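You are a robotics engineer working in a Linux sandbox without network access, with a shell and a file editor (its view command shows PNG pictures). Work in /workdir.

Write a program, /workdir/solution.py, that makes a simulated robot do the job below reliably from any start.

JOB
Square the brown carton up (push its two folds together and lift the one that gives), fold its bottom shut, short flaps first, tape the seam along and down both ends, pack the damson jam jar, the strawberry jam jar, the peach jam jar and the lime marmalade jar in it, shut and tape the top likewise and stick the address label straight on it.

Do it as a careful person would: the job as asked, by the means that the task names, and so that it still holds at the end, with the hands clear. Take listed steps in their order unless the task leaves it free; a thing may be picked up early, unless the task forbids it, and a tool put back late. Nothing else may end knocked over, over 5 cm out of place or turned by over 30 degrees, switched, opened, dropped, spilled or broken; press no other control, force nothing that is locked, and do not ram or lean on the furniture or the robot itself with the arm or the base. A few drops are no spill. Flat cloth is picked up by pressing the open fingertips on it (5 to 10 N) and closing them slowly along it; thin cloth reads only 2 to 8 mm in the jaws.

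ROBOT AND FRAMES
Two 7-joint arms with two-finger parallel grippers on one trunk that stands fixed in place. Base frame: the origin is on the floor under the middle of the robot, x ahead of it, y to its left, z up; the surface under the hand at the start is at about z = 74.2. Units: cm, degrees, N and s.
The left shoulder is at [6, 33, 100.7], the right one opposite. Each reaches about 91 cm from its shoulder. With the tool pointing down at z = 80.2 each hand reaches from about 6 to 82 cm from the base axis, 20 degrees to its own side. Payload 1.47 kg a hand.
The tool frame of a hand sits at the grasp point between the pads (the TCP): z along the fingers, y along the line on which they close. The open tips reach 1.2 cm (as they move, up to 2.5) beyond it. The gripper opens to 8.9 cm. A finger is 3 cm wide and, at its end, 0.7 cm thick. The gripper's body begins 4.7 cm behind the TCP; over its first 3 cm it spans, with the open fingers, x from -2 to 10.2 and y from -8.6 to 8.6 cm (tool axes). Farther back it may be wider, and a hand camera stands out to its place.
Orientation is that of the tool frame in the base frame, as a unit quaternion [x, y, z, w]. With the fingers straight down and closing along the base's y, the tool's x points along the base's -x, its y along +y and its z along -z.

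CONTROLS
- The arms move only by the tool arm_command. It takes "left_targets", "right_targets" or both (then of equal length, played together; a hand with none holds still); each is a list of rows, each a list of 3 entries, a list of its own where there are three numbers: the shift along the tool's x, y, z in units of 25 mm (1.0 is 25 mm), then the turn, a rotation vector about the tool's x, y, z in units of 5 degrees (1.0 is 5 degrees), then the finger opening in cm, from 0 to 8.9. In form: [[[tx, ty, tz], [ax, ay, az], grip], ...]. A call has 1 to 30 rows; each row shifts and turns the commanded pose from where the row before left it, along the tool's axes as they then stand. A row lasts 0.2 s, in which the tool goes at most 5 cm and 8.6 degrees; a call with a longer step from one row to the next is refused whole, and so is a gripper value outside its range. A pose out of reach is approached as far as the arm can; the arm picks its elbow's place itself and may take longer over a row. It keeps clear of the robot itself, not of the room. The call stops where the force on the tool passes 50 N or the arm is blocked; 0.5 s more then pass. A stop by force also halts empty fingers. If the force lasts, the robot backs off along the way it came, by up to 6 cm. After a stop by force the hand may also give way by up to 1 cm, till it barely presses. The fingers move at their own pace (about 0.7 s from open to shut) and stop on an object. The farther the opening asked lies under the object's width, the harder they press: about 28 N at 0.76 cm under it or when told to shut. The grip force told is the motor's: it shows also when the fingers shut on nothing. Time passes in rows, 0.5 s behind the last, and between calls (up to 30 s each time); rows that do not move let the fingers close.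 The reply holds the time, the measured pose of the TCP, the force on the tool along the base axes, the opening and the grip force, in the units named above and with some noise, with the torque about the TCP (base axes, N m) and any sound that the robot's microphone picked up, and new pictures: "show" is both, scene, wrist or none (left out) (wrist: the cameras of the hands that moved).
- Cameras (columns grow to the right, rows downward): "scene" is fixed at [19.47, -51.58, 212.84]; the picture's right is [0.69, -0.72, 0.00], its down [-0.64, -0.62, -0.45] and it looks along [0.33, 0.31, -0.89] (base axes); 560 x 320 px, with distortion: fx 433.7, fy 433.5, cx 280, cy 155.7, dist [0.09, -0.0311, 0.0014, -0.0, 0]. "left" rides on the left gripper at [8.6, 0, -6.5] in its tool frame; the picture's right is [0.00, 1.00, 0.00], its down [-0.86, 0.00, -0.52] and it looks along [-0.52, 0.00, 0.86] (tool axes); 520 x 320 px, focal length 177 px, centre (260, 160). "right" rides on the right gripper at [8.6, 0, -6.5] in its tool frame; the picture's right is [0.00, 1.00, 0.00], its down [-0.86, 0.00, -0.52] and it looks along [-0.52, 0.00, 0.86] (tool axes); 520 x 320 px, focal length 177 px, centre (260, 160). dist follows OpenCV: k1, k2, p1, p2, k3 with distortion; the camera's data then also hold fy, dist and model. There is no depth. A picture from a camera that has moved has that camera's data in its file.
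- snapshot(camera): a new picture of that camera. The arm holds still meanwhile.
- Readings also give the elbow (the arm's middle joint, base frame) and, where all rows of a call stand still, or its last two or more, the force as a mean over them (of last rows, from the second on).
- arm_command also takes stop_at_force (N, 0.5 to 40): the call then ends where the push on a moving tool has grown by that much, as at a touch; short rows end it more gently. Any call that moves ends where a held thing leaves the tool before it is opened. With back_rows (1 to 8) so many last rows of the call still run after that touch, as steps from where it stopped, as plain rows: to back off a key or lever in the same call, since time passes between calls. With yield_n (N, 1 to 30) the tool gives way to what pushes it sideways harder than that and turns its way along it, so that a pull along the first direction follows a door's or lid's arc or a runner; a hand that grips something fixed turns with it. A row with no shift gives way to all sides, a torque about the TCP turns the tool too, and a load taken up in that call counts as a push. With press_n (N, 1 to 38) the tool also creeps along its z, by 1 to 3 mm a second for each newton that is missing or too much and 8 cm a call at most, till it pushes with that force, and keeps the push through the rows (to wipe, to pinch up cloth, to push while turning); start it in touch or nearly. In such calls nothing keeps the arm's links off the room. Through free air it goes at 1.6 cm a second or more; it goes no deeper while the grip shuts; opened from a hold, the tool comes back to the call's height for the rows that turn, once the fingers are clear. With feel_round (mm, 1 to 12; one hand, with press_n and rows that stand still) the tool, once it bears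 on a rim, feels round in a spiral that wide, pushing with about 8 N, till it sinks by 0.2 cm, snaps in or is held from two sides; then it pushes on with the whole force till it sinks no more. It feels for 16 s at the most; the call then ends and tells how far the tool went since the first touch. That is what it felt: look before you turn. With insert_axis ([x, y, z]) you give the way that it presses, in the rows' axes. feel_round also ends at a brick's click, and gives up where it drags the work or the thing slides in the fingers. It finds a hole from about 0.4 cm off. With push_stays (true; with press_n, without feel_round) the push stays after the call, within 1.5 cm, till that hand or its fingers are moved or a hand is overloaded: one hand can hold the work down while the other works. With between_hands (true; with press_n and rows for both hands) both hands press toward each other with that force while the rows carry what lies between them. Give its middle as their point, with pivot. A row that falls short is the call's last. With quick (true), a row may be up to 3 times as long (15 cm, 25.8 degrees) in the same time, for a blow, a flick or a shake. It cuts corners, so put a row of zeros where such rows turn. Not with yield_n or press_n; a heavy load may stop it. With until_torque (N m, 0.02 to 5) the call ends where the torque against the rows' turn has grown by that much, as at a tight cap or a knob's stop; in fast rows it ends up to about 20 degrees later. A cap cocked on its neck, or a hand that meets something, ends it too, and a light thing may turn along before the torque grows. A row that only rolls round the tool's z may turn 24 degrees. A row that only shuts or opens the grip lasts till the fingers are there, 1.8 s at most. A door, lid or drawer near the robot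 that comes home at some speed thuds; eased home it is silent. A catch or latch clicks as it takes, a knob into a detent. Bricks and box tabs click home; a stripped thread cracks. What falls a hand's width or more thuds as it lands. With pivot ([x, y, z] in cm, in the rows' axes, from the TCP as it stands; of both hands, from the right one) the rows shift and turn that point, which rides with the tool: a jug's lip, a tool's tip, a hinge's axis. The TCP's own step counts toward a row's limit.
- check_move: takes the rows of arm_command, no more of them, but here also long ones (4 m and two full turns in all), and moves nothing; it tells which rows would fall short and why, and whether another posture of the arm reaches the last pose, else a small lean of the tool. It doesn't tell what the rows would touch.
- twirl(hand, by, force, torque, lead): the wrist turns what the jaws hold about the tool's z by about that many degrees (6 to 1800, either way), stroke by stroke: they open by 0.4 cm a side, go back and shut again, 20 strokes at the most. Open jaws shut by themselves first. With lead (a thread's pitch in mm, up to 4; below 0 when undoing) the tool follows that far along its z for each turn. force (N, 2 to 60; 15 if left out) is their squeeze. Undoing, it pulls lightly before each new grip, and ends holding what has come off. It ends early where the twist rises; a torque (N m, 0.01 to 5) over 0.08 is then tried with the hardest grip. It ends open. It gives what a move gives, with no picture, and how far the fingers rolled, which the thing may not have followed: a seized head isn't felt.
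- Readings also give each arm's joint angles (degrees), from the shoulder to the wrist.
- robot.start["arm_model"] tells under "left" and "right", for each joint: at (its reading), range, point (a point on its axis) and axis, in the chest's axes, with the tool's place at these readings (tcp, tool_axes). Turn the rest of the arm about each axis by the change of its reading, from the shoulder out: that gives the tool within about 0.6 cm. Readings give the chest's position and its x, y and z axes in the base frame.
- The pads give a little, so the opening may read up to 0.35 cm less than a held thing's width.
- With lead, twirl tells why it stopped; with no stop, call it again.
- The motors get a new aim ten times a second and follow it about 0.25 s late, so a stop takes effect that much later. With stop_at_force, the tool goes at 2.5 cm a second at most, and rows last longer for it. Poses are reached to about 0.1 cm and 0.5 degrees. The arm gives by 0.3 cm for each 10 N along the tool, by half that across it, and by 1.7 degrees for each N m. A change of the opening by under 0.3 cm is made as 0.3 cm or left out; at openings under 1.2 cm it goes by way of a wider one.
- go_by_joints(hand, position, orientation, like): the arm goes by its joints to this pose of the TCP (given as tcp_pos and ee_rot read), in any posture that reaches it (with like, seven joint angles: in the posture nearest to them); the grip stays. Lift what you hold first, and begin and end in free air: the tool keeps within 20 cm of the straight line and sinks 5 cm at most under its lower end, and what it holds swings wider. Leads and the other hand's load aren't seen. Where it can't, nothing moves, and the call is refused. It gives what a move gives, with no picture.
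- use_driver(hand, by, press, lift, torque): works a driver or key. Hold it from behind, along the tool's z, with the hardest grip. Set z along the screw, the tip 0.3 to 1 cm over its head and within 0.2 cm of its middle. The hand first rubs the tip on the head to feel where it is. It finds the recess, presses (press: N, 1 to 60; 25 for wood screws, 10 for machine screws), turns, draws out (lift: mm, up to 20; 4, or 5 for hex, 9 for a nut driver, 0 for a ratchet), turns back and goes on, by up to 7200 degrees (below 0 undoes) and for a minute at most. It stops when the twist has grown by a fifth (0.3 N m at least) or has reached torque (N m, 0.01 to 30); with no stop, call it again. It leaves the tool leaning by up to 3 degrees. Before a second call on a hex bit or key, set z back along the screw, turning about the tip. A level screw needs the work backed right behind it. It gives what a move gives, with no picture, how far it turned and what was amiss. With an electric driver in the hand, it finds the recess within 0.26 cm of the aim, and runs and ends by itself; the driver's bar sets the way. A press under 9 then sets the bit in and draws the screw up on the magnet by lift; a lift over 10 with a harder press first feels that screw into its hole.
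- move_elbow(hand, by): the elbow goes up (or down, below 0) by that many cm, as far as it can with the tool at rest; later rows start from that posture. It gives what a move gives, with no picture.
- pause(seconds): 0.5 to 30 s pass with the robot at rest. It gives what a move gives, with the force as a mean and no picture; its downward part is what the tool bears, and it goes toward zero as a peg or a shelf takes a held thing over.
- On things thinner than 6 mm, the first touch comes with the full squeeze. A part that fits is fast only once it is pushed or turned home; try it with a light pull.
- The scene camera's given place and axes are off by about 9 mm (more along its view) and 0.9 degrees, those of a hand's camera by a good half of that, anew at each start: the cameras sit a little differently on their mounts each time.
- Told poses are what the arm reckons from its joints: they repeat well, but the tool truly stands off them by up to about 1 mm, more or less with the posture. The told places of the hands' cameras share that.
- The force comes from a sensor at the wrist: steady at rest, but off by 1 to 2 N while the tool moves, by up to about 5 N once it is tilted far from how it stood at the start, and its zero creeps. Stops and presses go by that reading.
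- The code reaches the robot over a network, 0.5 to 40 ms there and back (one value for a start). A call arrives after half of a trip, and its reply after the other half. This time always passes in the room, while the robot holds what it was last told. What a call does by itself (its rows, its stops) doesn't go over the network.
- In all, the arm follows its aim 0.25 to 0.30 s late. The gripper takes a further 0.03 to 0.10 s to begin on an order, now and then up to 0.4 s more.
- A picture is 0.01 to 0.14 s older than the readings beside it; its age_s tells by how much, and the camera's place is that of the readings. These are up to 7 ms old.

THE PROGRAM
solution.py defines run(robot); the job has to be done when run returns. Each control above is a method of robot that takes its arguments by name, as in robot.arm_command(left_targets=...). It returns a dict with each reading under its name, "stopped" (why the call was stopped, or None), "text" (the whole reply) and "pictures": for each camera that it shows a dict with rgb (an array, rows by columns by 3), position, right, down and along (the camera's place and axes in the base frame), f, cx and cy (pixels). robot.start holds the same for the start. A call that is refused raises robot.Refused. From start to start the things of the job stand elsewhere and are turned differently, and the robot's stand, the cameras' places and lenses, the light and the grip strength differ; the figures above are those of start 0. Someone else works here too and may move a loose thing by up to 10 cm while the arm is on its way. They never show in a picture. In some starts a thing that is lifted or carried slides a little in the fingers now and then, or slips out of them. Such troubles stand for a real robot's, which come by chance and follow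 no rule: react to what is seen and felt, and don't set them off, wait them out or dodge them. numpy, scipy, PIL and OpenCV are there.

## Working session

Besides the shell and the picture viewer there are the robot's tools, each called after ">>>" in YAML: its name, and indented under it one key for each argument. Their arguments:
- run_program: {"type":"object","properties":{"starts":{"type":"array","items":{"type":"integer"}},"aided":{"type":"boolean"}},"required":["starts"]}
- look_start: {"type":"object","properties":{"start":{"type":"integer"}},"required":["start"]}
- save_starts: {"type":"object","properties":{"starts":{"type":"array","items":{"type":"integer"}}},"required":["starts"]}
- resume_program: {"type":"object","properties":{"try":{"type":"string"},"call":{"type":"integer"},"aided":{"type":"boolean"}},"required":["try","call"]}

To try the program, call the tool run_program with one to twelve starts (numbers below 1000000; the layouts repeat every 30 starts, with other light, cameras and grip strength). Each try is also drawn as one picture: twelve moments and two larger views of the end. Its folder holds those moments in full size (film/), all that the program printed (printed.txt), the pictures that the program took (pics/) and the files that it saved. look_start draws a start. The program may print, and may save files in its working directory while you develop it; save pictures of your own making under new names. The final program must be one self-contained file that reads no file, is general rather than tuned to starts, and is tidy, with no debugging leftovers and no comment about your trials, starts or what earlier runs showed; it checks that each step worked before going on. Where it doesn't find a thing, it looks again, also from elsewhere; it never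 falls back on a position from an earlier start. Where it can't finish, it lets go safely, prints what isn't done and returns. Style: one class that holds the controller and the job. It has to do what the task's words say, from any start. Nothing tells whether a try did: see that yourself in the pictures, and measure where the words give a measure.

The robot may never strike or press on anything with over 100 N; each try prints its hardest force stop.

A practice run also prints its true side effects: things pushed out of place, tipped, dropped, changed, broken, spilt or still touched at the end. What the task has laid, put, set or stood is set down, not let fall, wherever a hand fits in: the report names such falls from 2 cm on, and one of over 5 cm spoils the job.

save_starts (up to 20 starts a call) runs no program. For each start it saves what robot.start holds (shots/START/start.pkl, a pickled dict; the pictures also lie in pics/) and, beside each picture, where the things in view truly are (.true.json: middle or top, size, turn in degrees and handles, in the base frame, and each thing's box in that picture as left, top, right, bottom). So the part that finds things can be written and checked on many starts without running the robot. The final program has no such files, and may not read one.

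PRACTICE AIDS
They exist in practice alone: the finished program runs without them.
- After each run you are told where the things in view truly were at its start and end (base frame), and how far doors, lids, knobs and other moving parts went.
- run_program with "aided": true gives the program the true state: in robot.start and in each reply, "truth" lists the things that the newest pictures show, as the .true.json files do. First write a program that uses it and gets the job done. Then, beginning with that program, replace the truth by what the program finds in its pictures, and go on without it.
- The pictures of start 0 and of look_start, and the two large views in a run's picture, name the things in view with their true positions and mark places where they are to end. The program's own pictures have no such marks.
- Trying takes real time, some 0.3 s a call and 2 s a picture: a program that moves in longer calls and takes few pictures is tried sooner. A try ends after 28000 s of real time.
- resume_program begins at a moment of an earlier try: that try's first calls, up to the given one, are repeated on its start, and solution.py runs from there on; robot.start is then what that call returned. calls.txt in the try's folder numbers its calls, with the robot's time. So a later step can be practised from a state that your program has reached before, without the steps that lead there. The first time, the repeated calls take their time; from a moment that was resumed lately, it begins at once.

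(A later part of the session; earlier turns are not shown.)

>>> run_program:
  starts: [373,383,384,385,386,387,388,389,390,391,392,393]

```text
start 373: the program ran to its end; ended at 1339 s after 672 calls; force stops 0; side effects: none; picture: runs/125_start373/film.png
truly, at the start (base frame, cm): damson jam jar middle [61.7, 13.0, 77.1], turned 1.0 degrees; brown carton inside top [65.8, -18.0, 81.5], turned -103.0 degrees; strawberry jam jar middle [60.1, 1.7, 77.1], turned -1.0 degrees; peach jam jar middle [82.0, 19.8, 77.1], turned -85.0 degrees; lime marmalade jar middle [69.1, 6.0, 77.1], turned -88.0 degrees; address label middle [79.7, 7.4, 81.5], turned -88.0 degrees; brown carton back bottom flap middle [58.7, -30.7, 75.3], turned to 0.0 degrees (shut 90.0, open 0.0); brown carton right bottom flap middle [58.4, -33.7, 74.6], turned to -0.0 degrees (shut 90.0, open 0.0); brown carton front bottom flap middle [61.7, -17.0, 74.4], turned to 0.0 degrees (shut 90.0, open 0.0); brown carton left bottom flap middle [62.8, -14.2, 75.0], turned to 0.0 degrees (shut 90.0, open 0.0); brown carton back wall middle [66.6, -32.5, 75.3], turned to 178.0 degrees (shut 90.0, open 0.0); brown carton left wall middle [70.3, -15.9, 75.0], turned to 2.0 degrees (shut 90.0, open 0.0)
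truly, at the end (base frame, cm): brown carton middle [68.5, -14.5, 78.9], turned -40.0 degrees; address label middle [63.0, -19.7, 83.7], turned -130.0 degrees; brown carton back top flap middle [61.6, -22.8, 83.5], turned to 90.0 degrees (shut 90.0, open 0.0); brown carton back wall middle [59.3, -25.6, 78.9], turned to 90.9 degrees (shut 90.0, open 0.0); brown carton left top flap middle [58.9, -15.7, 83.1], turned to 89.7 degrees (shut 90.0, open 0.0); brown carton right top flap middle [68.9, -24.3, 83.1], turned to 89.7 degrees (shut 90.0, open 0.0); brown carton front top flap middle [66.1, -17.2, 83.5], turned to 90.0 degrees (shut 90.0, open 0.0); brown carton left wall middle [56.1, -13.4, 78.9], turned to 89.1 degrees (shut 90.0, open 0.0)
truly, parts that move: brown carton back bottom flap turns from 90 (shut) to 0 (open) degrees: 0 at the start, 0 to 90.3 on the way, 90 at the end; brown carton right bottom flap turns from 90 (shut) to 0 (open) degrees: -0 at the start, -0 to 106.9 on the way, 89.7 at the end; brown carton front bottom flap turns from 90 (shut) to 0 (open) degrees: 0 at the start, -0.2 to 90.3 on the way, 90 at the end; brown carton left bottom flap turns from 90 (shut) to 0 (open) degrees: 0 at the start, 0 to 98.3 on the way, 89.7 at the end; brown carton back wall turns from 90 (shut) to 0 (open) degrees: 178 at the start, 45 to 178 on the way, 90.9 at the end; brown carton left wall turns from 90 (shut) to 0 (open) degrees: 2 at the start, 2 to 135 on the way, 89.1 at the end; brown carton left top flap turns from 90 (shut) to 0 (open) degrees: 0 at the start, -3.8 to 90 on the way, 89.7 at the end; brown carton front top flap turns from 90 (shut) to 0 (open) degrees: 0 at the start, -62.9 to 90.3 on the way, 90 at the end

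start 383: the program ran to its end; ended at 1120 s after 589 calls; force stops 0; side effects: none; picture: runs/125_start383/film.png
truly, at the start (base frame, cm): damson jam jar middle [52.1, 20.0, 77.1], turned 113.0 degrees; brown carton inside top [56.1, -11.3, 81.5], turned -109.0 degrees; strawberry jam jar middle [60.2, 9.1, 77.1], turned -101.0 degrees; peach jam jar middle [50.4, 8.8, 77.1], turned -55.0 degrees; lime marmalade jar middle [63.7, 23.5, 77.1], turned 173.0 degrees; address label middle [71.0, 13.0, 81.5], turned -90.0 degrees; brown carton front bottom flap middle [52.1, -9.9, 74.4], turned to 0.0 degrees (shut 90.0, open 0.0); brown carton left bottom flap middle [53.5, -7.2, 75.0], turned to 0.0 degrees (shut 90.0, open 0.0); brown carton back bottom flap middle [47.5, -23.2, 75.3], turned to 0.0 degrees (shut 90.0, open 0.0); brown carton right bottom flap middle [46.9, -26.1, 74.6], turned to -0.0 degrees (shut 90.0, open 0.0); brown carton left wall middle [60.8, -9.7, 75.0], turned to 2.0 degrees (shut 90.0, open 0.0); brown carton back wall middle [55.2, -25.8, 75.3], turned to 178.0 degrees (shut 90.0, open 0.0); brown carton right wall middle [54.2, -28.7, 74.6], turned to 2.0 degrees (shut 90.0, open 0.0); brown carton left top flap middle [68.1, -12.3, 75.0], turned to 0.0 degrees (shut 90.0, open 0.0); brown carton front top flap middle [67.5, -15.2, 74.4], turned to 0.0 degrees (shut 90.0, open 0.0); brown carton back top flap middle [62.9, -28.5, 75.3], turned to 0.0 degrees (shut 90.0, open 0.0)
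truly, at the end (base frame, cm): brown carton middle [64.9, -12.4, 78.9], turned -36.0 degrees; address label middle [60.7, -17.9, 83.7], turned -126.0 degrees; brown carton back top flap middle [58.7, -21.3, 83.5], turned to 90.0 degrees (shut 90.0, open 0.0); brown carton back wall middle [56.6, -24.1, 78.9], turned to 91.3 degrees (shut 90.0, open 0.0); brown carton left top flap middle [55.5, -14.3, 83.1], turned to 89.7 degrees (shut 90.0, open 0.0); brown carton right top flap middle [66.1, -22.2, 83.1], turned to 89.7 degrees (shut 90.0, open 0.0); brown carton front top flap middle [62.8, -15.3, 83.5], turned to 90.1 degrees (shut 90.0, open 0.0); brown carton left wall middle [52.6, -12.2, 78.9], turned to 88.7 degrees (shut 90.0, open 0.0); brown carton right wall middle [69.0, -24.3, 78.9], turned to 88.7 degrees (shut 90.0, open 0.0); red tape gun middle [62.4, -51.1, 76.9], turned -4.0 degrees
truly, parts that move: brown carton front bottom flap turns from 90 (shut) to 0 (open) degrees: 0 at the start, 0 to 90.3 on the way, 90 at the end; brown carton left bottom flap turns from 90 (shut) to 0 (open) degrees: 0 at the start, 0 to 103.4 on the way, 89.7 at the end; brown carton back bottom flap turns from 90 (shut) to 0 (open) degrees: 0 at the start, 0 to 90.3 on the way, 90 at the end; brown carton right bottom flap turns from 90 (shut) to 0 (open) degrees: -0 at the start, -0 to 106 on the way, 89.7 at the end; brown carton left wall turns from 90 (shut) to 0 (open) degrees: 2 at the start, 2 to 135 on the way, 88.7 at the end; brown carton back wall turns from 90 (shut) to 0 (open) degrees: 178 at the start, 45 to 178 on the way, 91.3 at the end; brown carton right wall turns from 90 (shut) to 0 (open) degrees: 2 at the start, 2 to 135 on the way, 88.7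 at the end; brown carton left top flap turns from 90 (shut) to 0 (open) degrees: 0 at the start, -2.6 to 90 on the way, 89.7 at the end

start 384: the program ran to its end; ended at 1191 s after 608 calls; force stops 0; side effects: none; picture: runs/125_start384/film.png
truly, at the start (base frame, cm): brown carton middle [62.3, -6.5, 74.4], turned -84.0 degrees; damson jam jar middle [54.4, 28.8, 77.1], turned -106.0 degrees; brown carton inside top [58.3, -6.9, 81.5], turned -84.0 degrees; strawberry jam jar middle [51.2, 10.3, 77.2], turned -150.0 degrees; peach jam jar middle [64.7, 31.6, 77.1], turned -54.0 degrees; lime marmalade jar middle [64.0, 13.5, 77.1], turned -90.0 degrees; address label middle [76.0, 18.0, 81.5], turned -90.0 degrees; brown carton front bottom flap middle [54.2, -7.3, 74.4], turned to 0.0 degrees (shut 90.0, open 0.0); brown carton left bottom flap middle [54.3, -4.2, 75.0], turned to 0.0 degrees (shut 90.0, open 0.0); brown carton back bottom flap middle [55.5, -21.2, 75.3], turned to 0.0 degrees (shut 90.0, open 0.0); brown carton left wall middle [62.0, -3.5, 75.0], turned to 2.0 degrees (shut 90.0, open 0.0); brown carton back wall middle [63.6, -20.4, 75.3], turned to 178.0 degrees (shut 90.0, open 0.0); brown carton left top flap middle [69.7, -2.7, 75.0], turned to 0.0 degrees (shut 90.0, open 0.0); brown carton front top flap middle [70.4, -5.7, 74.4], turned to 0.0 degrees (shut 90.0, open 0.0); brown carton back top flap middle [71.7, -19.6, 75.3], turned to 0.0 degrees (shut 90.0, open 0.0); label feeder middle [78.6, 18.0, 77.7], turned -90.0 degrees
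truly, at the end (base frame, cm): brown carton middle [64.8, -11.3, 78.9], turned -38.0 degrees; address label middle [60.3, -16.8, 83.7], turned -128.0 degrees; brown carton back top flap middle [58.3, -19.9, 83.5], turned to 90.0 degrees (shut 90.0, open 0.0); brown carton back wall middle [56.1, -22.8, 78.9], turned to 91.1 degrees (shut 90.0, open 0.0); brown carton right top flap middle [65.6, -21.1, 83.1], turned to 89.7 degrees (shut 90.0, open 0.0); brown carton left top flap middle [55.3, -12.9, 83.1], turned to 89.7 degrees (shut 90.0, open 0.0); brown carton front top flap middle [62.6, -14.1, 83.5], turned to 90.1 degrees (shut 90.0, open 0.0); brown carton left wall middle [52.4, -10.7, 78.9], turned to 88.9 degrees (shut 90.0, open 0.0)
truly, parts that move: brown carton front bottom flap turns from 90 (shut) to 0 (open) degrees: 0 at the start, 0 to 90.3 on the way, 90 at the end; brown carton left bottom flap turns from 90 (shut) to 0 (open) degrees: 0 at the start, 0 to 106.6 on the way, 89.7 at the end; brown carton back bottom flap turns from 90 (shut) to 0 (open) degrees: 0 at the start, 0 to 90.3 on the way, 90 at the end; brown carton left wall turns from 90 (shut) to 0 (open) degrees: 2 at the start, 2 to 135 on the way, 88.9 at the end; brown carton back wall turns from 90 (shut) to 0 (open) degrees: 178 at the start, 45 to 178 on the way, 91.1 at the end; brown carton left top flap turns from 90 (shut) to 0 (open) degrees: 0 at the start, -2.7 to 92.9 on the way, 89.7 at the end; brown carton front top flap turns from 90 (shut) to 0 (open) degrees: 0 at the start, -63 to 90.3 on the way, 90.1 at the end; brown carton back top flap turns from 90 (shut) to 0 (open) degrees: 0 at the start, -62.1 to 90.3 on the way, 90 at the end

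start 385: the program ran to its end; ended at 1140 s after 585 calls; force stops 0; side effects: none; picture: runs/125_start385/film.png
truly, at the start (base frame, cm): damson jam jar middle [54.3, 12.7, 77.1], turned -138.0 degrees; brown carton inside top [60.0, -6.3, 81.5], turned -106.0 degrees; strawberry jam jar middle [66.8, 30.8, 77.1], turned -143.0 degrees; peach jam jar middle [55.2, 21.5, 77.1], turned -79.0 degrees; lime marmalade jar middle [63.9, 15.2, 77.1], turned -143.0 degrees; address label middle [75.0, 19.0, 81.5], turned -90.0 degrees; brown carton back bottom flap middle [52.2, -18.7, 75.3], turned to 0.0 degrees (shut 90.0, open 0.0); brown carton front bottom flap middle [56.0, -5.2, 74.4], turned to 0.0 degrees (shut 90.0, open 0.0); brown carton left bottom flap middle [57.2, -2.4, 75.0], turned to 0.0 degrees (shut 90.0, open 0.0); brown carton back wall middle [60.1, -20.9, 75.3], turned to 178.0 degrees (shut 90.0, open 0.0); brown carton left wall middle [64.6, -4.5, 75.0], turned to 2.0 degrees (shut 90.0, open 0.0); brown carton back top flap middle [67.9, -23.0, 75.3], turned to 0.0 degrees (shut 90.0, open 0.0); brown carton front top flap middle [71.7, -9.6, 74.4], turned to 0.0 degrees (shut 90.0, open 0.0); brown carton left top flap middle [72.1, -6.6, 75.0], turned to 0.0 degrees (shut 90.0, open 0.0)
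truly, at the end (base frame, cm): brown carton middle [64.7, -11.1, 78.9], turned -37.0 degrees; address label middle [60.0, -16.6, 83.7], turned -127.0 degrees; brown carton back top flap middle [58.2, -19.7, 83.5], turned to 90.0 degrees (shut 90.0, open 0.0); brown carton back wall middle [56.1, -22.6, 78.9], turned to 90.6 degrees (shut 90.0, open 0.0); brown carton right top flap middle [65.6, -20.8, 83.1], turned to 89.7 degrees (shut 90.0, open 0.0); brown carton left top flap middle [55.1, -12.8, 83.1], turned to 89.7 degrees (shut 90.0, open 0.0); brown carton front top flap middle [62.5, -13.9, 83.5], turned to 90.0 degrees (shut 90.0, open 0.0); brown carton left wall middle [52.2, -10.6, 78.9], turned to 89.4 degrees (shut 90.0, open 0.0)
truly, parts that move: brown carton back bottom flap turns from 90 (shut) to 0 (open) degrees: 0 at the start, 0 to 90.3 on the way, 90 at the end; brown carton front bottom flap turns from 90 (shut) to 0 (open) degrees: 0 at the start, 0 to 90.4 on the way, 90 at the end; brown carton left bottom flap turns from 90 (shut) to 0 (open) degrees: 0 at the start, 0 to 103.1 on the way, 89.7 at the end; brown carton back wall turns from 90 (shut) to 0 (open) degrees: 178 at the start, 45.1 to 178 on the way, 90.6 at the end; brown carton left wall turns from 90 (shut) to 0 (open) degrees: 2 at the start, 2 to 134.9 on the way, 89.4 at the end; brown carton back top flap turns from 90 (shut) to 0 (open) degrees: 0 at the start, -60.6 to 90.3 on the way, 90 at the end; brown carton front top flap turns from 90 (shut) to 0 (open) degrees: 0 at the start, -63 to 90.3 on the way, 90 at the end; brown carton left top flap turns from 90 (shut) to 0 (open) degrees: 0 at the start, -2.5 to 90 on the way, 89.7 at the end

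start 386: the program ran to its end; ended at 1175 s after 607 calls; force stops 0; side effects: none; picture: runs/125_start386/film.png
truly, at the start (base frame, cm): damson jam jar middle [53.5, 23.1, 77.1], turned -109.0 degrees; brown carton inside top [61.0, -11.0, 81.5], turned -90.0 degrees; strawberry jam jar middle [66.5, 17.0, 77.1], turned 94.0 degrees; peach jam jar middle [69.4, 24.0, 77.1], turned -108.0 degrees; lime marmalade jar middle [55.0, 6.7, 77.1], turned -114.0 degrees; address label middle [76.0, 13.0, 81.5], turned -90.0 degrees; brown carton left bottom flap middle [57.3, -8.0, 75.0], turned to 0.0 degrees (shut 90.0, open 0.0); brown carton front bottom flap middle [56.9, -11.0, 74.4], turned to 0.0 degrees (shut 90.0, open 0.0); brown carton back bottom flap middle [56.9, -25.0, 75.3], turned to 0.0 degrees (shut 90.0, open 0.0); brown carton left wall middle [65.0, -8.0, 75.0], turned to 2.0 degrees (shut 90.0, open 0.0); brown carton back wall middle [65.0, -25.0, 75.3], turned to 178.0 degrees (shut 90.0, open 0.0)
truly, at the end (base frame, cm): brown carton middle [64.7, -12.0, 78.9], turned -39.0 degrees; address label middle [60.0, -17.3, 83.7], turned -128.0 degrees; brown carton back top flap middle [58.1, -20.5, 83.5], turned to 90.0 degrees (shut 90.0, open 0.0); brown carton back wall middle [55.8, -23.3, 78.9], turned to 90.6 degrees (shut 90.0, open 0.0); brown carton right top flap middle [65.4, -21.8, 83.1], turned to 89.7 degrees (shut 90.0, open 0.0); brown carton left top flap middle [55.1, -13.5, 83.1], turned to 89.7 degrees (shut 90.0, open 0.0); brown carton front top flap middle [62.5, -14.7, 83.5], turned to 90.0 degrees (shut 90.0, open 0.0); brown carton left wall middle [52.3, -11.3, 78.9], turned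 to 89.4 degrees (shut 90.0, open 0.0)
truly, parts that move: brown carton left bottom flap turns from 90 (shut) to 0 (open) degrees: 0 at the start, 0 to 100.6 on the way, 89.7 at the end; brown carton front bottom flap turns from 90 (shut) to 0 (open) degrees: 0 at the start, 0 to 90.3 on the way, 90 at the end; brown carton back bottom flap turns from 90 (shut) to 0 (open) degrees: 0 at the start, 0 to 90.3 on the way, 90 at the end; brown carton left wall turns from 90 (shut) to 0 (open) degrees: 2 at the start, 2 to 135 on the way, 89.4 at the end; brown carton back wall turns from 90 (shut) to 0 (open) degrees: 178 at the start, 45 to 178 on the way, 90.6 at the end; brown carton back top flap turns from 90 (shut) to 0 (open) degrees: 0 at the start, -61.9 to 90.3 on the way, 90 at the end; brown carton left top flap turns from 90 (shut) to 0 (open) degrees: 0 at the start, -2.7 to 90 on the way, 89.7 at the end; brown carton front top flap turns from 90 (shut) to 0 (open) degrees: 0 at the start, -62.4 to 90.3 on the way, 90 at the end

start 387: the program ran to its end; ended at 1114 s after 585 calls; force stops 0; side effects: none; picture: runs/125_start387/film.png
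truly, at the start (base frame, cm): brown carton middle [64.3, -8.7, 74.4], turned -88.0 degrees; damson jam jar middle [66.8, 30.5, 77.1], turned 35.0 degrees; brown carton inside top [60.3, -8.9, 81.5], turned -88.0 degrees; strawberry jam jar middle [54.2, 24.4, 77.1], turned 105.0 degrees; peach jam jar middle [66.3, 16.6, 77.1], turned 141.0 degrees; lime marmalade jar middle [58.2, 16.0, 77.1], turned 169.0 degrees; address label middle [76.0, 18.0, 81.5], turned -90.0 degrees; brown carton back bottom flap middle [56.6, -23.0, 75.3], turned to 0.0 degrees (shut 90.0, open 0.0); brown carton front bottom flap middle [56.2, -9.0, 74.4], turned to 0.0 degrees (shut 90.0, open 0.0); brown carton left bottom flap middle [56.5, -6.0, 75.0], turned to 0.0 degrees (shut 90.0, open 0.0); brown carton back wall middle [64.7, -22.7, 75.3], turned to 178.0 degrees (shut 90.0, open 0.0); brown carton left wall middle [64.2, -5.7, 75.0], turned to 2.0 degrees (shut 90.0, open 0.0); label feeder middle [78.6, 18.0, 77.7], turned -90.0 degrees; brown carton back top flap middle [72.8, -22.5, 75.3], turned to 0.0 degrees (shut 90.0, open 0.0); brown carton left top flap middle [71.9, -5.5, 75.0], turned to 0.0 degrees (shut 90.0, open 0.0); brown carton front top flap middle [72.4, -8.5, 74.4], turned to 0.0 degrees (shut 90.0, open 0.0)
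truly, at the end (base frame, cm): brown carton middle [64.4, -11.0, 78.9], turned -37.0 degrees; address label middle [59.7, -16.7, 83.7], turned -127.0 degrees; brown carton back top flap middle [58.1, -19.8, 83.5], turned to 90.0 degrees (shut 90.0, open 0.0); brown carton back wall middle [56.0, -22.7, 78.9], turned to 91.5 degrees (shut 90.0, open 0.0); brown carton right top flap middle [65.4, -20.9, 83.1], turned to 89.7 degrees (shut 90.0, open 0.0); brown carton left top flap middle [54.9, -12.8, 83.1], turned to 89.7 degrees (shut 90.0, open 0.0); brown carton front top flap middle [62.2, -13.9, 83.5], turned to 90.0 degrees (shut 90.0, open 0.0); brown carton left wall middle [52.0, -10.7, 78.9], turned to 88.5 degrees (shut 90.0, open 0.0)
truly, parts that move: brown carton back bottom flap turns from 90 (shut) to 0 (open) degrees: 0 at the start, -1.6 to 90.3 on the way, 90 at the end; brown carton front bottom flap turns from 90 (shut) to 0 (open) degrees: 0 at the start, -0.1 to 90.3 on the way, 90 at the end; brown carton left bottom flap turns from 90 (shut) to 0 (open) degrees: 0 at the start, 0 to 102.1 on the way, 89.7 at the end; brown carton back wall turns from 90 (shut) to 0 (open) degrees: 178 at the start, 45.2 to 178 on the way, 91.5 at the end; brown carton left wall turns from 90 (shut) to 0 (open) degrees: 2 at the start, 2 to 134.8 on the way, 88.5 at the end; brown carton back top flap turns from 90 (shut) to 0 (open) degrees: 0 at the start, -60.7 to 90.3 on the way, 90 at the end; brown carton left top flap turns from 90 (shut) to 0 (open) degrees: 0 at the start, -2.6 to 90 on the way, 89.7 at the end; brown carton front top flap turns from 90 (shut) to 0 (open) degrees: 0 at the start, -62.9 to 90.3 on the way, 90 at the end

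start 388: the program ran to its end; ended at 1213 s after 636 calls; force stops 0; side effects: none; picture: runs/125_start388/film.png
truly, at the start (base frame, cm): damson jam jar middle [59.6, -5.8, 77.1], turned 28.0 degrees; brown carton inside top [62.8, -30.6, 81.5], turned -98.0 degrees; strawberry jam jar middle [58.4, 11.2, 77.1], turned -7.0 degrees; peach jam jar middle [68.8, 10.1, 77.1], turned -137.0 degrees; lime marmalade jar middle [67.8, -8.7, 77.1], turned -176.0 degrees; address label middle [79.4, -0.8, 81.5], turned -87.0 degrees; brown carton front bottom flap middle [58.7, -30.0, 74.4], turned to 0.0 degrees (shut 90.0, open 0.0); brown carton left bottom flap middle [59.5, -27.1, 75.0], turned to 0.0 degrees (shut 90.0, open 0.0); brown carton back bottom flap middle [56.8, -43.9, 75.3], turned to 0.0 degrees (shut 90.0, open 0.0); brown carton left wall middle [67.2, -28.1, 75.0], turned to 2.0 degrees (shut 90.0, open 0.0); brown carton back wall middle [64.8, -45.0, 75.3], turned to 178.0 degrees (shut 90.0, open 0.0); brown carton left top flap middle [74.9, -29.2, 75.0], turned to 0.0 degrees (shut 90.0, open 0.0); brown carton front top flap middle [74.8, -32.3, 74.4], turned to 0.0 degrees (shut 90.0, open 0.0); brown carton back top flap middle [72.9, -46.1, 75.3], turned to 0.0 degrees (shut 90.0, open 0.0)
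truly, at the end (base frame, cm): brown carton middle [69.5, -20.7, 78.9], turned -47.0 degrees; address label middle [64.0, -25.7, 83.7], turned -137.0 degrees; brown carton back top flap middle [61.6, -28.0, 83.5], turned to 90.0 degrees (shut 90.0, open 0.0); brown carton left top flap middle [59.7, -20.8, 83.1], turned to 89.7 degrees (shut 90.0, open 0.0); brown carton back wall middle [59.0, -30.4, 78.9], turned to 89.7 degrees (shut 90.0, open 0.0); brown carton front top flap middle [66.9, -23.1, 83.5], turned to 90.0 degrees (shut 90.0, open 0.0); brown carton left wall middle [57.3, -18.1, 78.9], turned to 90.3 degrees (shut 90.0, open 0.0)
truly, parts that move: brown carton front bottom flap turns from 90 (shut) to 0 (open) degrees: 0 at the start, -0.2 to 90.3 on the way, 90 at the end; brown carton left bottom flap turns from 90 (shut) to 0 (open) degrees: 0 at the start, 0 to 103.8 on the way, 89.7 at the end; brown carton back bottom flap turns from 90 (shut) to 0 (open) degrees: 0 at the start, 0 to 90.3 on the way, 90 at the end; brown carton left wall turns from 90 (shut) to 0 (open) degrees: 2 at the start, 2 to 135 on the way, 90.3 at the end; brown carton back wall turns from 90 (shut) to 0 (open) degrees: 178 at the start, 45 to 178 on the way, 89.7 at the end; brown carton left top flap turns from 90 (shut) to 0 (open) degrees: 0 at the start, -1.8 to 90 on the way, 89.7 at the end; brown carton front top flap turns from 90 (shut) to 0 (open) degrees: 0 at the start, -62.8 to 90.3 on the way, 90 at the end; brown carton back top flap turns from 90 (shut) to 0 (open) degrees: 0 at the start, -60.9 to 90.3 on the way, 90 at the end

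start 389: the program ran to its end; ended at 1118 s after 588 calls; force stops 0; side effects: none; picture: runs/125_start389/film.png
truly, at the start (base frame, cm): brown carton middle [55.5, -25.9, 74.4], turned -71.0 degrees; damson jam jar middle [49.4, 6.7, 77.1], turned 110.0 degrees; brown carton inside top [51.8, -27.2, 81.5], turned -71.0 degrees; strawberry jam jar middle [42.0, 2.2, 77.1], turned 86.0 degrees; peach jam jar middle [63.7, 17.0, 77.1], turned -143.0 degrees; lime marmalade jar middle [50.9, -1.8, 77.1], turned -91.0 degrees; address label middle [64.7, 4.3, 81.5], turned -82.0 degrees; brown carton left bottom flap middle [47.2, -25.5, 75.0], turned to 0.0 degrees (shut 90.0, open 0.0); brown carton front bottom flap middle [47.8, -28.5, 74.4], turned to 0.0 degrees (shut 90.0, open 0.0); label feeder middle [67.3, 4.7, 77.7], turned -82.0 degrees; brown carton left wall middle [54.5, -23.0, 75.0], turned to 2.0 degrees (shut 90.0, open 0.0); brown carton back bottom flap middle [52.3, -41.8, 75.3], turned to 0.0 degrees (shut 90.0, open 0.0); brown carton left top flap middle [61.9, -20.5, 75.0], turned to 0.0 degrees (shut 90.0, open 0.0); brown carton back wall middle [60.0, -39.1, 75.3], turned to 178.0 degrees (shut 90.0, open 0.0); brown carton front top flap middle [63.2, -23.3, 74.4], turned to 0.0 degrees (shut 90.0, open 0.0); brown carton back top flap middle [67.7, -36.5, 75.3], turned to 0.0 degrees (shut 90.0, open 0.0)
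truly, at the end (base frame, cm): brown carton middle [64.5, -15.4, 78.9], turned -40.0 degrees; address label middle [59.9, -20.9, 83.7], turned -130.0 degrees; brown carton back top flap middle [57.8, -23.8, 83.5], turned to 90.0 degrees (shut 90.0, open 0.0); brown carton back wall middle [55.5, -26.5, 78.9], turned to 91.3 degrees (shut 90.0, open 0.0); brown carton left top flap middle [55.0, -16.6, 83.1], turned to 89.7 degrees (shut 90.0, open 0.0); brown carton front top flap middle [62.2, -18.1, 83.5], turned to 90.0 degrees (shut 90.0, open 0.0); brown carton left wall middle [52.2, -14.4, 78.9], turned to 88.7 degrees (shut 90.0, open 0.0)
truly, parts that move: brown carton left bottom flap turns from 90 (shut) to 0 (open) degrees: 0 at the start, 0 to 103.4 on the way, 89.7 at the end; brown carton front bottom flap turns from 90 (shut) to 0 (open) degrees: 0 at the start, -0.2 to 90.3 on the way, 90 at the end; brown carton left wall turns from 90 (shut) to 0 (open) degrees: 2 at the start, 2 to 135 on the way, 88.7 at the end; brown carton back bottom flap turns from 90 (shut) to 0 (open) degrees: 0 at the start, -1.7 to 90.3 on the way, 90 at the end; brown carton left top flap turns from 90 (shut) to 0 (open) degrees: 0 at the start, -2.8 to 90 on the way, 89.7 at the end; brown carton back wall turns from 90 (shut) to 0 (open) degrees: 178 at the start, 45 to 178 on the way, 91.3 at the end; brown carton front top flap turns from 90 (shut) to 0 (open) degrees: 0 at the start, -62.8 to 90.3 on the way, 90 at the end; brown carton back top flap turns from 90 (shut) to 0 (open) degrees: 0 at the start, -60.5 to 90.3 on the way, 90 at the end

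start 390: the program ran to its end; ended at 1142 s after 607 calls; force stops 0; side effects: none; picture: runs/125_start390/film.png
truly, at the start (base frame, cm): brown carton middle [60.0, -11.0, 74.4], turned -90.0 degrees; damson jam jar middle [53.1, 16.0, 77.1], turned -117.0 degrees; brown carton inside top [56.0, -11.0, 81.5], turned -90.0 degrees; strawberry jam jar middle [47.0, 5.7, 77.2], turned 133.0 degrees; peach jam jar middle [49.5, 25.4, 77.1], turned 138.0 degrees; lime marmalade jar middle [63.3, 19.9, 77.1], turned 174.0 degrees; address label middle [71.0, 13.0, 81.5], turned -90.0 degrees; brown carton front bottom flap middle [51.9, -11.0, 74.4], turned to 0.0 degrees (shut 90.0, open 0.0); brown carton left bottom flap middle [52.3, -8.0, 75.0], turned to 0.0 degrees (shut 90.0, open 0.0); brown carton back bottom flap middle [51.9, -25.0, 75.3], turned to 0.0 degrees (shut 90.0, open 0.0); brown carton left wall middle [60.0, -8.0, 75.0], turned to 2.0 degrees (shut 90.0, open 0.0); brown carton back wall middle [60.0, -25.0, 75.3], turned to 178.0 degrees (shut 90.0, open 0.0); brown carton left top flap middle [67.7, -8.0, 75.0], turned to 0.0 degrees (shut 90.0, open 0.0); brown carton front top flap middle [68.1, -11.0, 74.4], turned to 0.0 degrees (shut 90.0, open 0.0); brown carton back top flap middle [68.1, -25.0, 75.3], turned to 0.0 degrees (shut 90.0, open 0.0); label feeder middle [73.6, 13.0, 77.7], turned -90.0 degrees
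truly, at the end (base frame, cm): brown carton middle [64.9, -11.5, 78.9], turned -37.0 degrees; address label middle [60.6, -17.2, 83.7], turned -127.0 degrees; brown carton back top flap middle [58.6, -20.3, 83.5], turned to 90.0 degrees (shut 90.0, open 0.0); brown carton back wall middle [56.4, -23.1, 78.9], turned to 91.3 degrees (shut 90.0, open 0.0); brown carton left top flap middle [55.4, -13.3, 83.1], turned to 89.7 degrees (shut 90.0, open 0.0); brown carton right top flap middle [65.8, -21.4, 83.1], turned to 89.7 degrees (shut 90.0, open 0.0); brown carton front top flap middle [62.7, -14.4, 83.5], turned to 90.0 degrees (shut 90.0, open 0.0); brown carton left wall middle [52.5, -11.2, 78.9], turned to 88.7 degrees (shut 90.0, open 0.0); red tape gun middle [64.0, -49.0, 76.9], turned 5.0 degrees
truly, parts that move: brown carton front bottom flap turns from 90 (shut) to 0 (open) degrees: 0 at the start, 0 to 90.3 on the way, 90 at the end; brown carton left bottom flap turns from 90 (shut) to 0 (open) degrees: 0 at the start, 0 to 101.5 on the way, 89.7 at the end; brown carton back bottom flap turns from 90 (shut) to 0 (open) degrees: 0 at the start, 0 to 90.3 on the way, 90 at the end; brown carton left wall turns from 90 (shut) to 0 (open) degrees: 2 at the start, 2 to 135 on the way, 88.7 at the end; brown carton back wall turns from 90 (shut) to 0 (open) degrees: 178 at the start, 45 to 178 on the way, 91.3 at the end; brown carton left top flap turns from 90 (shut) to 0 (open) degrees: 0 at the start, -2.8 to 90 on the way, 89.7 at the end; brown carton front top flap turns from 90 (shut) to 0 (open) degrees: 0 at the start, -62.5 to 90.3 on the way, 90 at the end; brown carton back top flap turns from 90 (shut) to 0 (open) degrees: 0 at the start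, -62.7 to 90.3 on the way, 90 at the end

start 391: the program ran to its end; ended at 1058 s after 550 calls; force stops 0; side effects: none; picture: runs/125_start391/film.png
truly, at the start (base frame, cm): damson jam jar middle [42.0, 15.0, 77.1], turned 100.0 degrees; brown carton inside top [51.0, -16.0, 81.5], turned -90.0 degrees; strawberry jam jar middle [50.8, 21.0, 77.1], turned 45.0 degrees; peach jam jar middle [43.5, 6.2, 77.1], turned -52.0 degrees; lime marmalade jar middle [57.2, 4.9, 77.1], turned -112.0 degrees; address label middle [66.0, 8.0, 81.5], turned -90.0 degrees; brown carton front bottom flap middle [46.9, -16.0, 74.4], turned to 0.0 degrees (shut 90.0, open 0.0); brown carton left bottom flap middle [47.3, -13.0, 75.0], turned to 0.0 degrees (shut 90.0, open 0.0); brown carton back bottom flap middle [46.9, -30.0, 75.3], turned to 0.0 degrees (shut 90.0, open 0.0); brown carton left wall middle [55.0, -13.0, 75.0], turned to 2.0 degrees (shut 90.0, open 0.0); brown carton back wall middle [55.0, -30.0, 75.3], turned to 178.0 degrees (shut 90.0, open 0.0); brown carton left top flap middle [62.7, -13.0, 75.0], turned to 0.0 degrees (shut 90.0, open 0.0); brown carton front top flap middle [63.1, -16.0, 74.4], turned to 0.0 degrees (shut 90.0, open 0.0); brown carton back top flap middle [63.1, -30.0, 75.3], turned to 0.0 degrees (shut 90.0, open 0.0)
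truly, at the end (base frame, cm): brown carton middle [64.0, -10.8, 78.9], turned -37.0 degrees; address label middle [59.5, -16.6, 83.7], turned -127.0 degrees; brown carton back top flap middle [57.8, -19.6, 83.5], turned to 90.0 degrees (shut 90.0, open 0.0); brown carton back wall middle [55.6, -22.5, 78.9], turned to 91.1 degrees (shut 90.0, open 0.0); brown carton right top flap middle [65.1, -20.6, 83.1], turned to 89.7 degrees (shut 90.0, open 0.0); brown carton left top flap middle [54.5, -12.7, 83.1], turned to 89.7 degrees (shut 90.0, open 0.0); brown carton front top flap middle [61.9, -13.7, 83.5], turned to 90.0 degrees (shut 90.0, open 0.0); red tape gun middle [58.6, -53.3, 76.9], turned 5.0 degrees; brown carton left wall middle [51.6, -10.6, 78.9], turned to 88.9 degrees (shut 90.0, open 0.0)
truly, parts that move: brown carton front bottom flap turns from 90 (shut) to 0 (open) degrees: 0 at the start, -0.4 to 90.4 on the way, 90 at the end; brown carton left bottom flap turns from 90 (shut) to 0 (open) degrees: 0 at the start, 0 to 103.7 on the way, 89.7 at the end; brown carton back bottom flap turns from 90 (shut) to 0 (open) degrees: 0 at the start, 0 to 90.3 on the way, 90 at the end; brown carton left wall turns from 90 (shut) to 0 (open) degrees: 2 at the start, 2 to 135 on the way, 88.9 at the end; brown carton back wall turns from 90 (shut) to 0 (open) degrees: 178 at the start, 45 to 178 on the way, 91.1 at the end; brown carton left top flap turns from 90 (shut) to 0 (open) degrees: 0 at the start, -2.9 to 90 on the way, 89.7 at the end; brown carton front top flap turns from 90 (shut) to 0 (open) degrees: 0 at the start, -62.8 to 90.3 on the way, 90 at the end; brown carton back top flap turns from 90 (shut) to 0 (open) degrees: 0 at the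 start, -60.6 to 90.3 on the way, 90 at the end

start 392: the program ran to its end; ended at 1085 s after 574 calls; force stops 0; side effects: none; picture: runs/125_start392/film.png
truly, at the start (base frame, cm): damson jam jar middle [56.5, 10.7, 77.1], turned 14.0 degrees; brown carton inside top [64.8, -12.7, 81.5], turned -97.0 degrees; strawberry jam jar middle [57.6, 2.0, 77.1], turned -173.0 degrees; peach jam jar middle [63.5, 21.4, 77.1], turned 78.0 degrees; lime marmalade jar middle [64.8, 1.8, 77.1], turned 9.0 degrees; address label middle [76.0, 8.0, 81.5], turned -90.0 degrees; brown carton back bottom flap middle [59.1, -26.2, 75.3], turned to 0.0 degrees (shut 90.0, open 0.0); brown carton front bottom flap middle [60.7, -12.3, 74.4], turned to 0.0 degrees (shut 90.0, open 0.0); brown carton left bottom flap middle [61.4, -9.3, 75.0], turned to 0.0 degrees (shut 90.0, open 0.0); brown carton back wall middle [67.1, -27.1, 75.3], turned to 178.0 degrees (shut 90.0, open 0.0); brown carton left wall middle [69.1, -10.2, 75.0], turned to 2.0 degrees (shut 90.0, open 0.0); label feeder middle [78.6, 8.0, 77.7], turned -90.0 degrees; brown carton back top flap middle [75.2, -28.0, 75.3], turned to 0.0 degrees (shut 90.0, open 0.0); brown carton left top flap middle [76.8, -11.1, 75.0], turned to 0.0 degrees (shut 90.0, open 0.0); brown carton front top flap middle [76.8, -14.1, 74.4], turned to 0.0 degrees (shut 90.0, open 0.0)
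truly, at the end (base frame, cm): brown carton middle [65.4, -14.0, 78.9], turned -40.0 degrees; address label middle [60.6, -19.5, 83.7], turned -130.0 degrees; brown carton back top flap middle [58.6, -22.3, 83.5], turned to 90.0 degrees (shut 90.0, open 0.0); brown carton back wall middle [56.3, -25.0, 78.9], turned to 90.6 degrees (shut 90.0, open 0.0); brown carton left top flap middle [55.8, -15.2, 83.1], turned to 89.7 degrees (shut 90.0, open 0.0); brown carton front top flap middle [63.1, -16.7, 83.5], turned to 90.0 degrees (shut 90.0, open 0.0); brown carton left wall middle [53.1, -12.9, 78.9], turned to 89.4 degrees (shut 90.0, open 0.0)
truly, parts that move: brown carton back bottom flap turns from 90 (shut) to 0 (open) degrees: 0 at the start, 0 to 90.3 on the way, 90 at the end; brown carton front bottom flap turns from 90 (shut) to 0 (open) degrees: 0 at the start, 0 to 90.3 on the way, 90 at the end; brown carton left bottom flap turns from 90 (shut) to 0 (open) degrees: 0 at the start, 0 to 99 on the way, 89.7 at the end; brown carton back wall turns from 90 (shut) to 0 (open) degrees: 178 at the start, 45 to 178 on the way, 90.6 at the end; brown carton left wall turns from 90 (shut) to 0 (open) degrees: 2 at the start, 2 to 135 on the way, 89.4 at the end; brown carton back top flap turns from 90 (shut) to 0 (open) degrees: 0 at the start, -60.8 to 90.3 on the way, 90 at the end; brown carton left top flap turns from 90 (shut) to 0 (open) degrees: 0 at the start, -2.7 to 90 on the way, 89.7 at the end; brown carton front top flap turns from 90 (shut) to 0 (open) degrees: 0 at the start, -62.6 to 90.3 on the way, 90 at the end

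start 393: the program ran to its end; ended at 1106 s after 578 calls; force stops 0; side effects: none; picture: runs/125_start393/film.png
truly, at the start (base frame, cm): brown carton middle [65.1, -14.5, 74.4], turned -72.0 degrees; damson jam jar middle [44.9, 10.2, 77.1], turned -85.0 degrees; brown carton inside top [61.3, -15.7, 81.5], turned -72.0 degrees; strawberry jam jar middle [56.1, 5.8, 77.1], turned 152.0 degrees; peach jam jar middle [57.3, 18.6, 77.1], turned 33.0 degrees; lime marmalade jar middle [47.4, 21.1, 77.1], turned 178.0 degrees; address label middle [68.4, 7.0, 81.5], turned -92.0 degrees; brown carton left bottom flap middle [56.8, -14.0, 75.0], turned to 0.0 degrees (shut 90.0, open 0.0); brown carton front bottom flap middle [57.4, -17.0, 74.4], turned to 0.0 degrees (shut 90.0, open 0.0); brown carton back bottom flap middle [61.6, -30.3, 75.3], turned to 0.0 degrees (shut 90.0, open 0.0); brown carton left wall middle [64.2, -11.7, 75.0], turned to 2.0 degrees (shut 90.0, open 0.0); brown carton back wall middle [69.3, -27.9, 75.3], turned to 178.0 degrees (shut 90.0, open 0.0); brown carton left top flap middle [71.6, -9.3, 75.0], turned to 0.0 degrees (shut 90.0, open 0.0); brown carton front top flap middle [72.9, -12.1, 74.4], turned to 0.0 degrees (shut 90.0, open 0.0); label feeder middle [71.0, 7.0, 77.7], turned -92.0 degrees; brown carton back top flap middle [77.1, -25.4, 75.3], turned to 0.0 degrees (shut 90.0, open 0.0)
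truly, at the end (base frame, cm): brown carton middle [65.1, -14.1, 78.9], turned -38.0 degrees; address label middle [60.4, -19.6, 83.7], turned -127.0 degrees; brown carton back top flap middle [58.7, -22.8, 83.5], turned to 90.0 degrees (shut 90.0, open 0.0); brown carton back wall middle [56.5, -25.6, 78.9], turned to 91.1 degrees (shut 90.0, open 0.0); brown carton left top flap middle [55.6, -15.7, 83.1], turned to 89.7 degrees (shut 90.0, open 0.0); brown carton right top flap middle [66.0, -24.0, 83.1], turned to 89.7 degrees (shut 90.0, open 0.0); brown carton front top flap middle [62.9, -16.9, 83.5], turned to 90.0 degrees (shut 90.0, open 0.0); brown carton left wall middle [52.8, -13.6, 78.9], turned to 88.9 degrees (shut 90.0, open 0.0)
truly, parts that move: brown carton left bottom flap turns from 90 (shut) to 0 (open) degrees: 0 at the start, 0 to 104.3 on the way, 89.7 at the end; brown carton front bottom flap turns from 90 (shut) to 0 (open) degrees: 0 at the start, -0.3 to 90.3 on the way, 90 at the end; brown carton back bottom flap turns from 90 (shut) to 0 (open) degrees: 0 at the start, -2.5 to 90.4 on the way, 90 at the end; brown carton left wall turns from 90 (shut) to 0 (open) degrees: 2 at the start, 2 to 135 on the way, 88.9 at the end; brown carton back wall turns from 90 (shut) to 0 (open) degrees: 178 at the start, 45 to 178 on the way, 91.1 at the end; brown carton left top flap turns from 90 (shut) to 0 (open) degrees: 0 at the start, -2.5 to 90 on the way, 89.7 at the end; brown carton front top flap turns from 90 (shut) to 0 (open) degrees: 0 at the start, -62.8 to 90.3 on the way, 90 at the end; brown carton back top flap turns from 90 (shut) to 0 (open) degrees: 0 at the start, -59.9 to 90.3 on the way, 90 at the end
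```

```bash
cd /workdir && for s in 373 383 384 385 386 387 388 389 390 391 392 393; do echo "== $s"; tail -3 runs/125_start$s/printed.txt; done; cat dev/verify.py; python3 dev/verify.py 125 0 6; cp v/a.png v/a125_0.png; python3 dev/verify.py 125 6 6; cp v/a.png v/a125_1.png
```

```text
== 373
== 383
== 384
== 385
== 386
== 387
== 388
== 389
== 390
== 391
== 392
== 393
# verify.py RUNPREFIX first count : per run one row: bottom seam, its two ends, jars in carton, top seam, its two ends, label
import glob,json,sys,os,numpy as np,cv2
from PIL import Image
rows=[]
for run in sorted(glob.glob('/workdir/runs/'+sys.argv[1]+'_*'))[int(sys.argv[2]):][:int(sys.argv[3])]:
    P=[(f,json.load(open(f[:-3]+'json'))) for f in sorted(glob.glob(run+'/pics/*.png'),key=lambda f:int(os.path.basename(f).split('_')[0])) if 'scene' not in f]
    L=lambda i:'left' in P[i][0][-9:]
    ends=[i for i in range(2,len(P)) if L(i) and not L(i-1) and P[i-1][1]['along'][1]>0.25 and P[i-1][1]['along'][0]<-0.2 and P[i][1]['along'][0]>0.2 and P[i-2][1]['position'][2]>115]
    if not ends: print(run[-12:],'UNFINISHED',end='; '); continue
    flaps=[i for i in range(ends[0]+1,ends[-1]) if L(i) and P[i][1]['along'][0]>0.25 and P[i][1]['along'][1]<-0.25 and not L(i-1) and not L(i-2) and P[i-1][1]['position'][2]>115 and P[i-2][1]['position'][2]>115]
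    if not flaps: print(run[-12:],'UNFINISHED',end='; '); continue
    opened=[flaps[-1]-2]
    pick=[ends[0]-2,ends[0]-1,ends[0],opened[-1],ends[-1]-2,ends[-1]-1,ends[-1],len(P)-1]
    ims=[]
    for k,i in enumerate(pick):
        im=np.array(Image.open(P[i][0]).convert('RGB')); h=(62 if k in(0,3,4,7) else 105)
        ims.append(cv2.resize(im[max(0,112-h):max(0,112-h)+2*h,260-h:260+h],(200,200),interpolation=cv2.INTER_CUBIC))
    row=np.hstack(ims).copy(); cv2.putText(row,run.split('start')[1],(2,16),0,0.6,(255,255,0),2); rows.append(row); print(run[-12:],len(ends),end='; ')
Image.fromarray(np.vstack(rows)).save('/workdir/v/a.png')
125_start373 2; 125_start383 2; 125_start384 2; 125_start385 2; 125_start386 2; 125_start387 2; 125_start388 2; 125_start389 2; 125_start390 2; 125_start391 2; 125_start392 2; 125_start393 2; 
```

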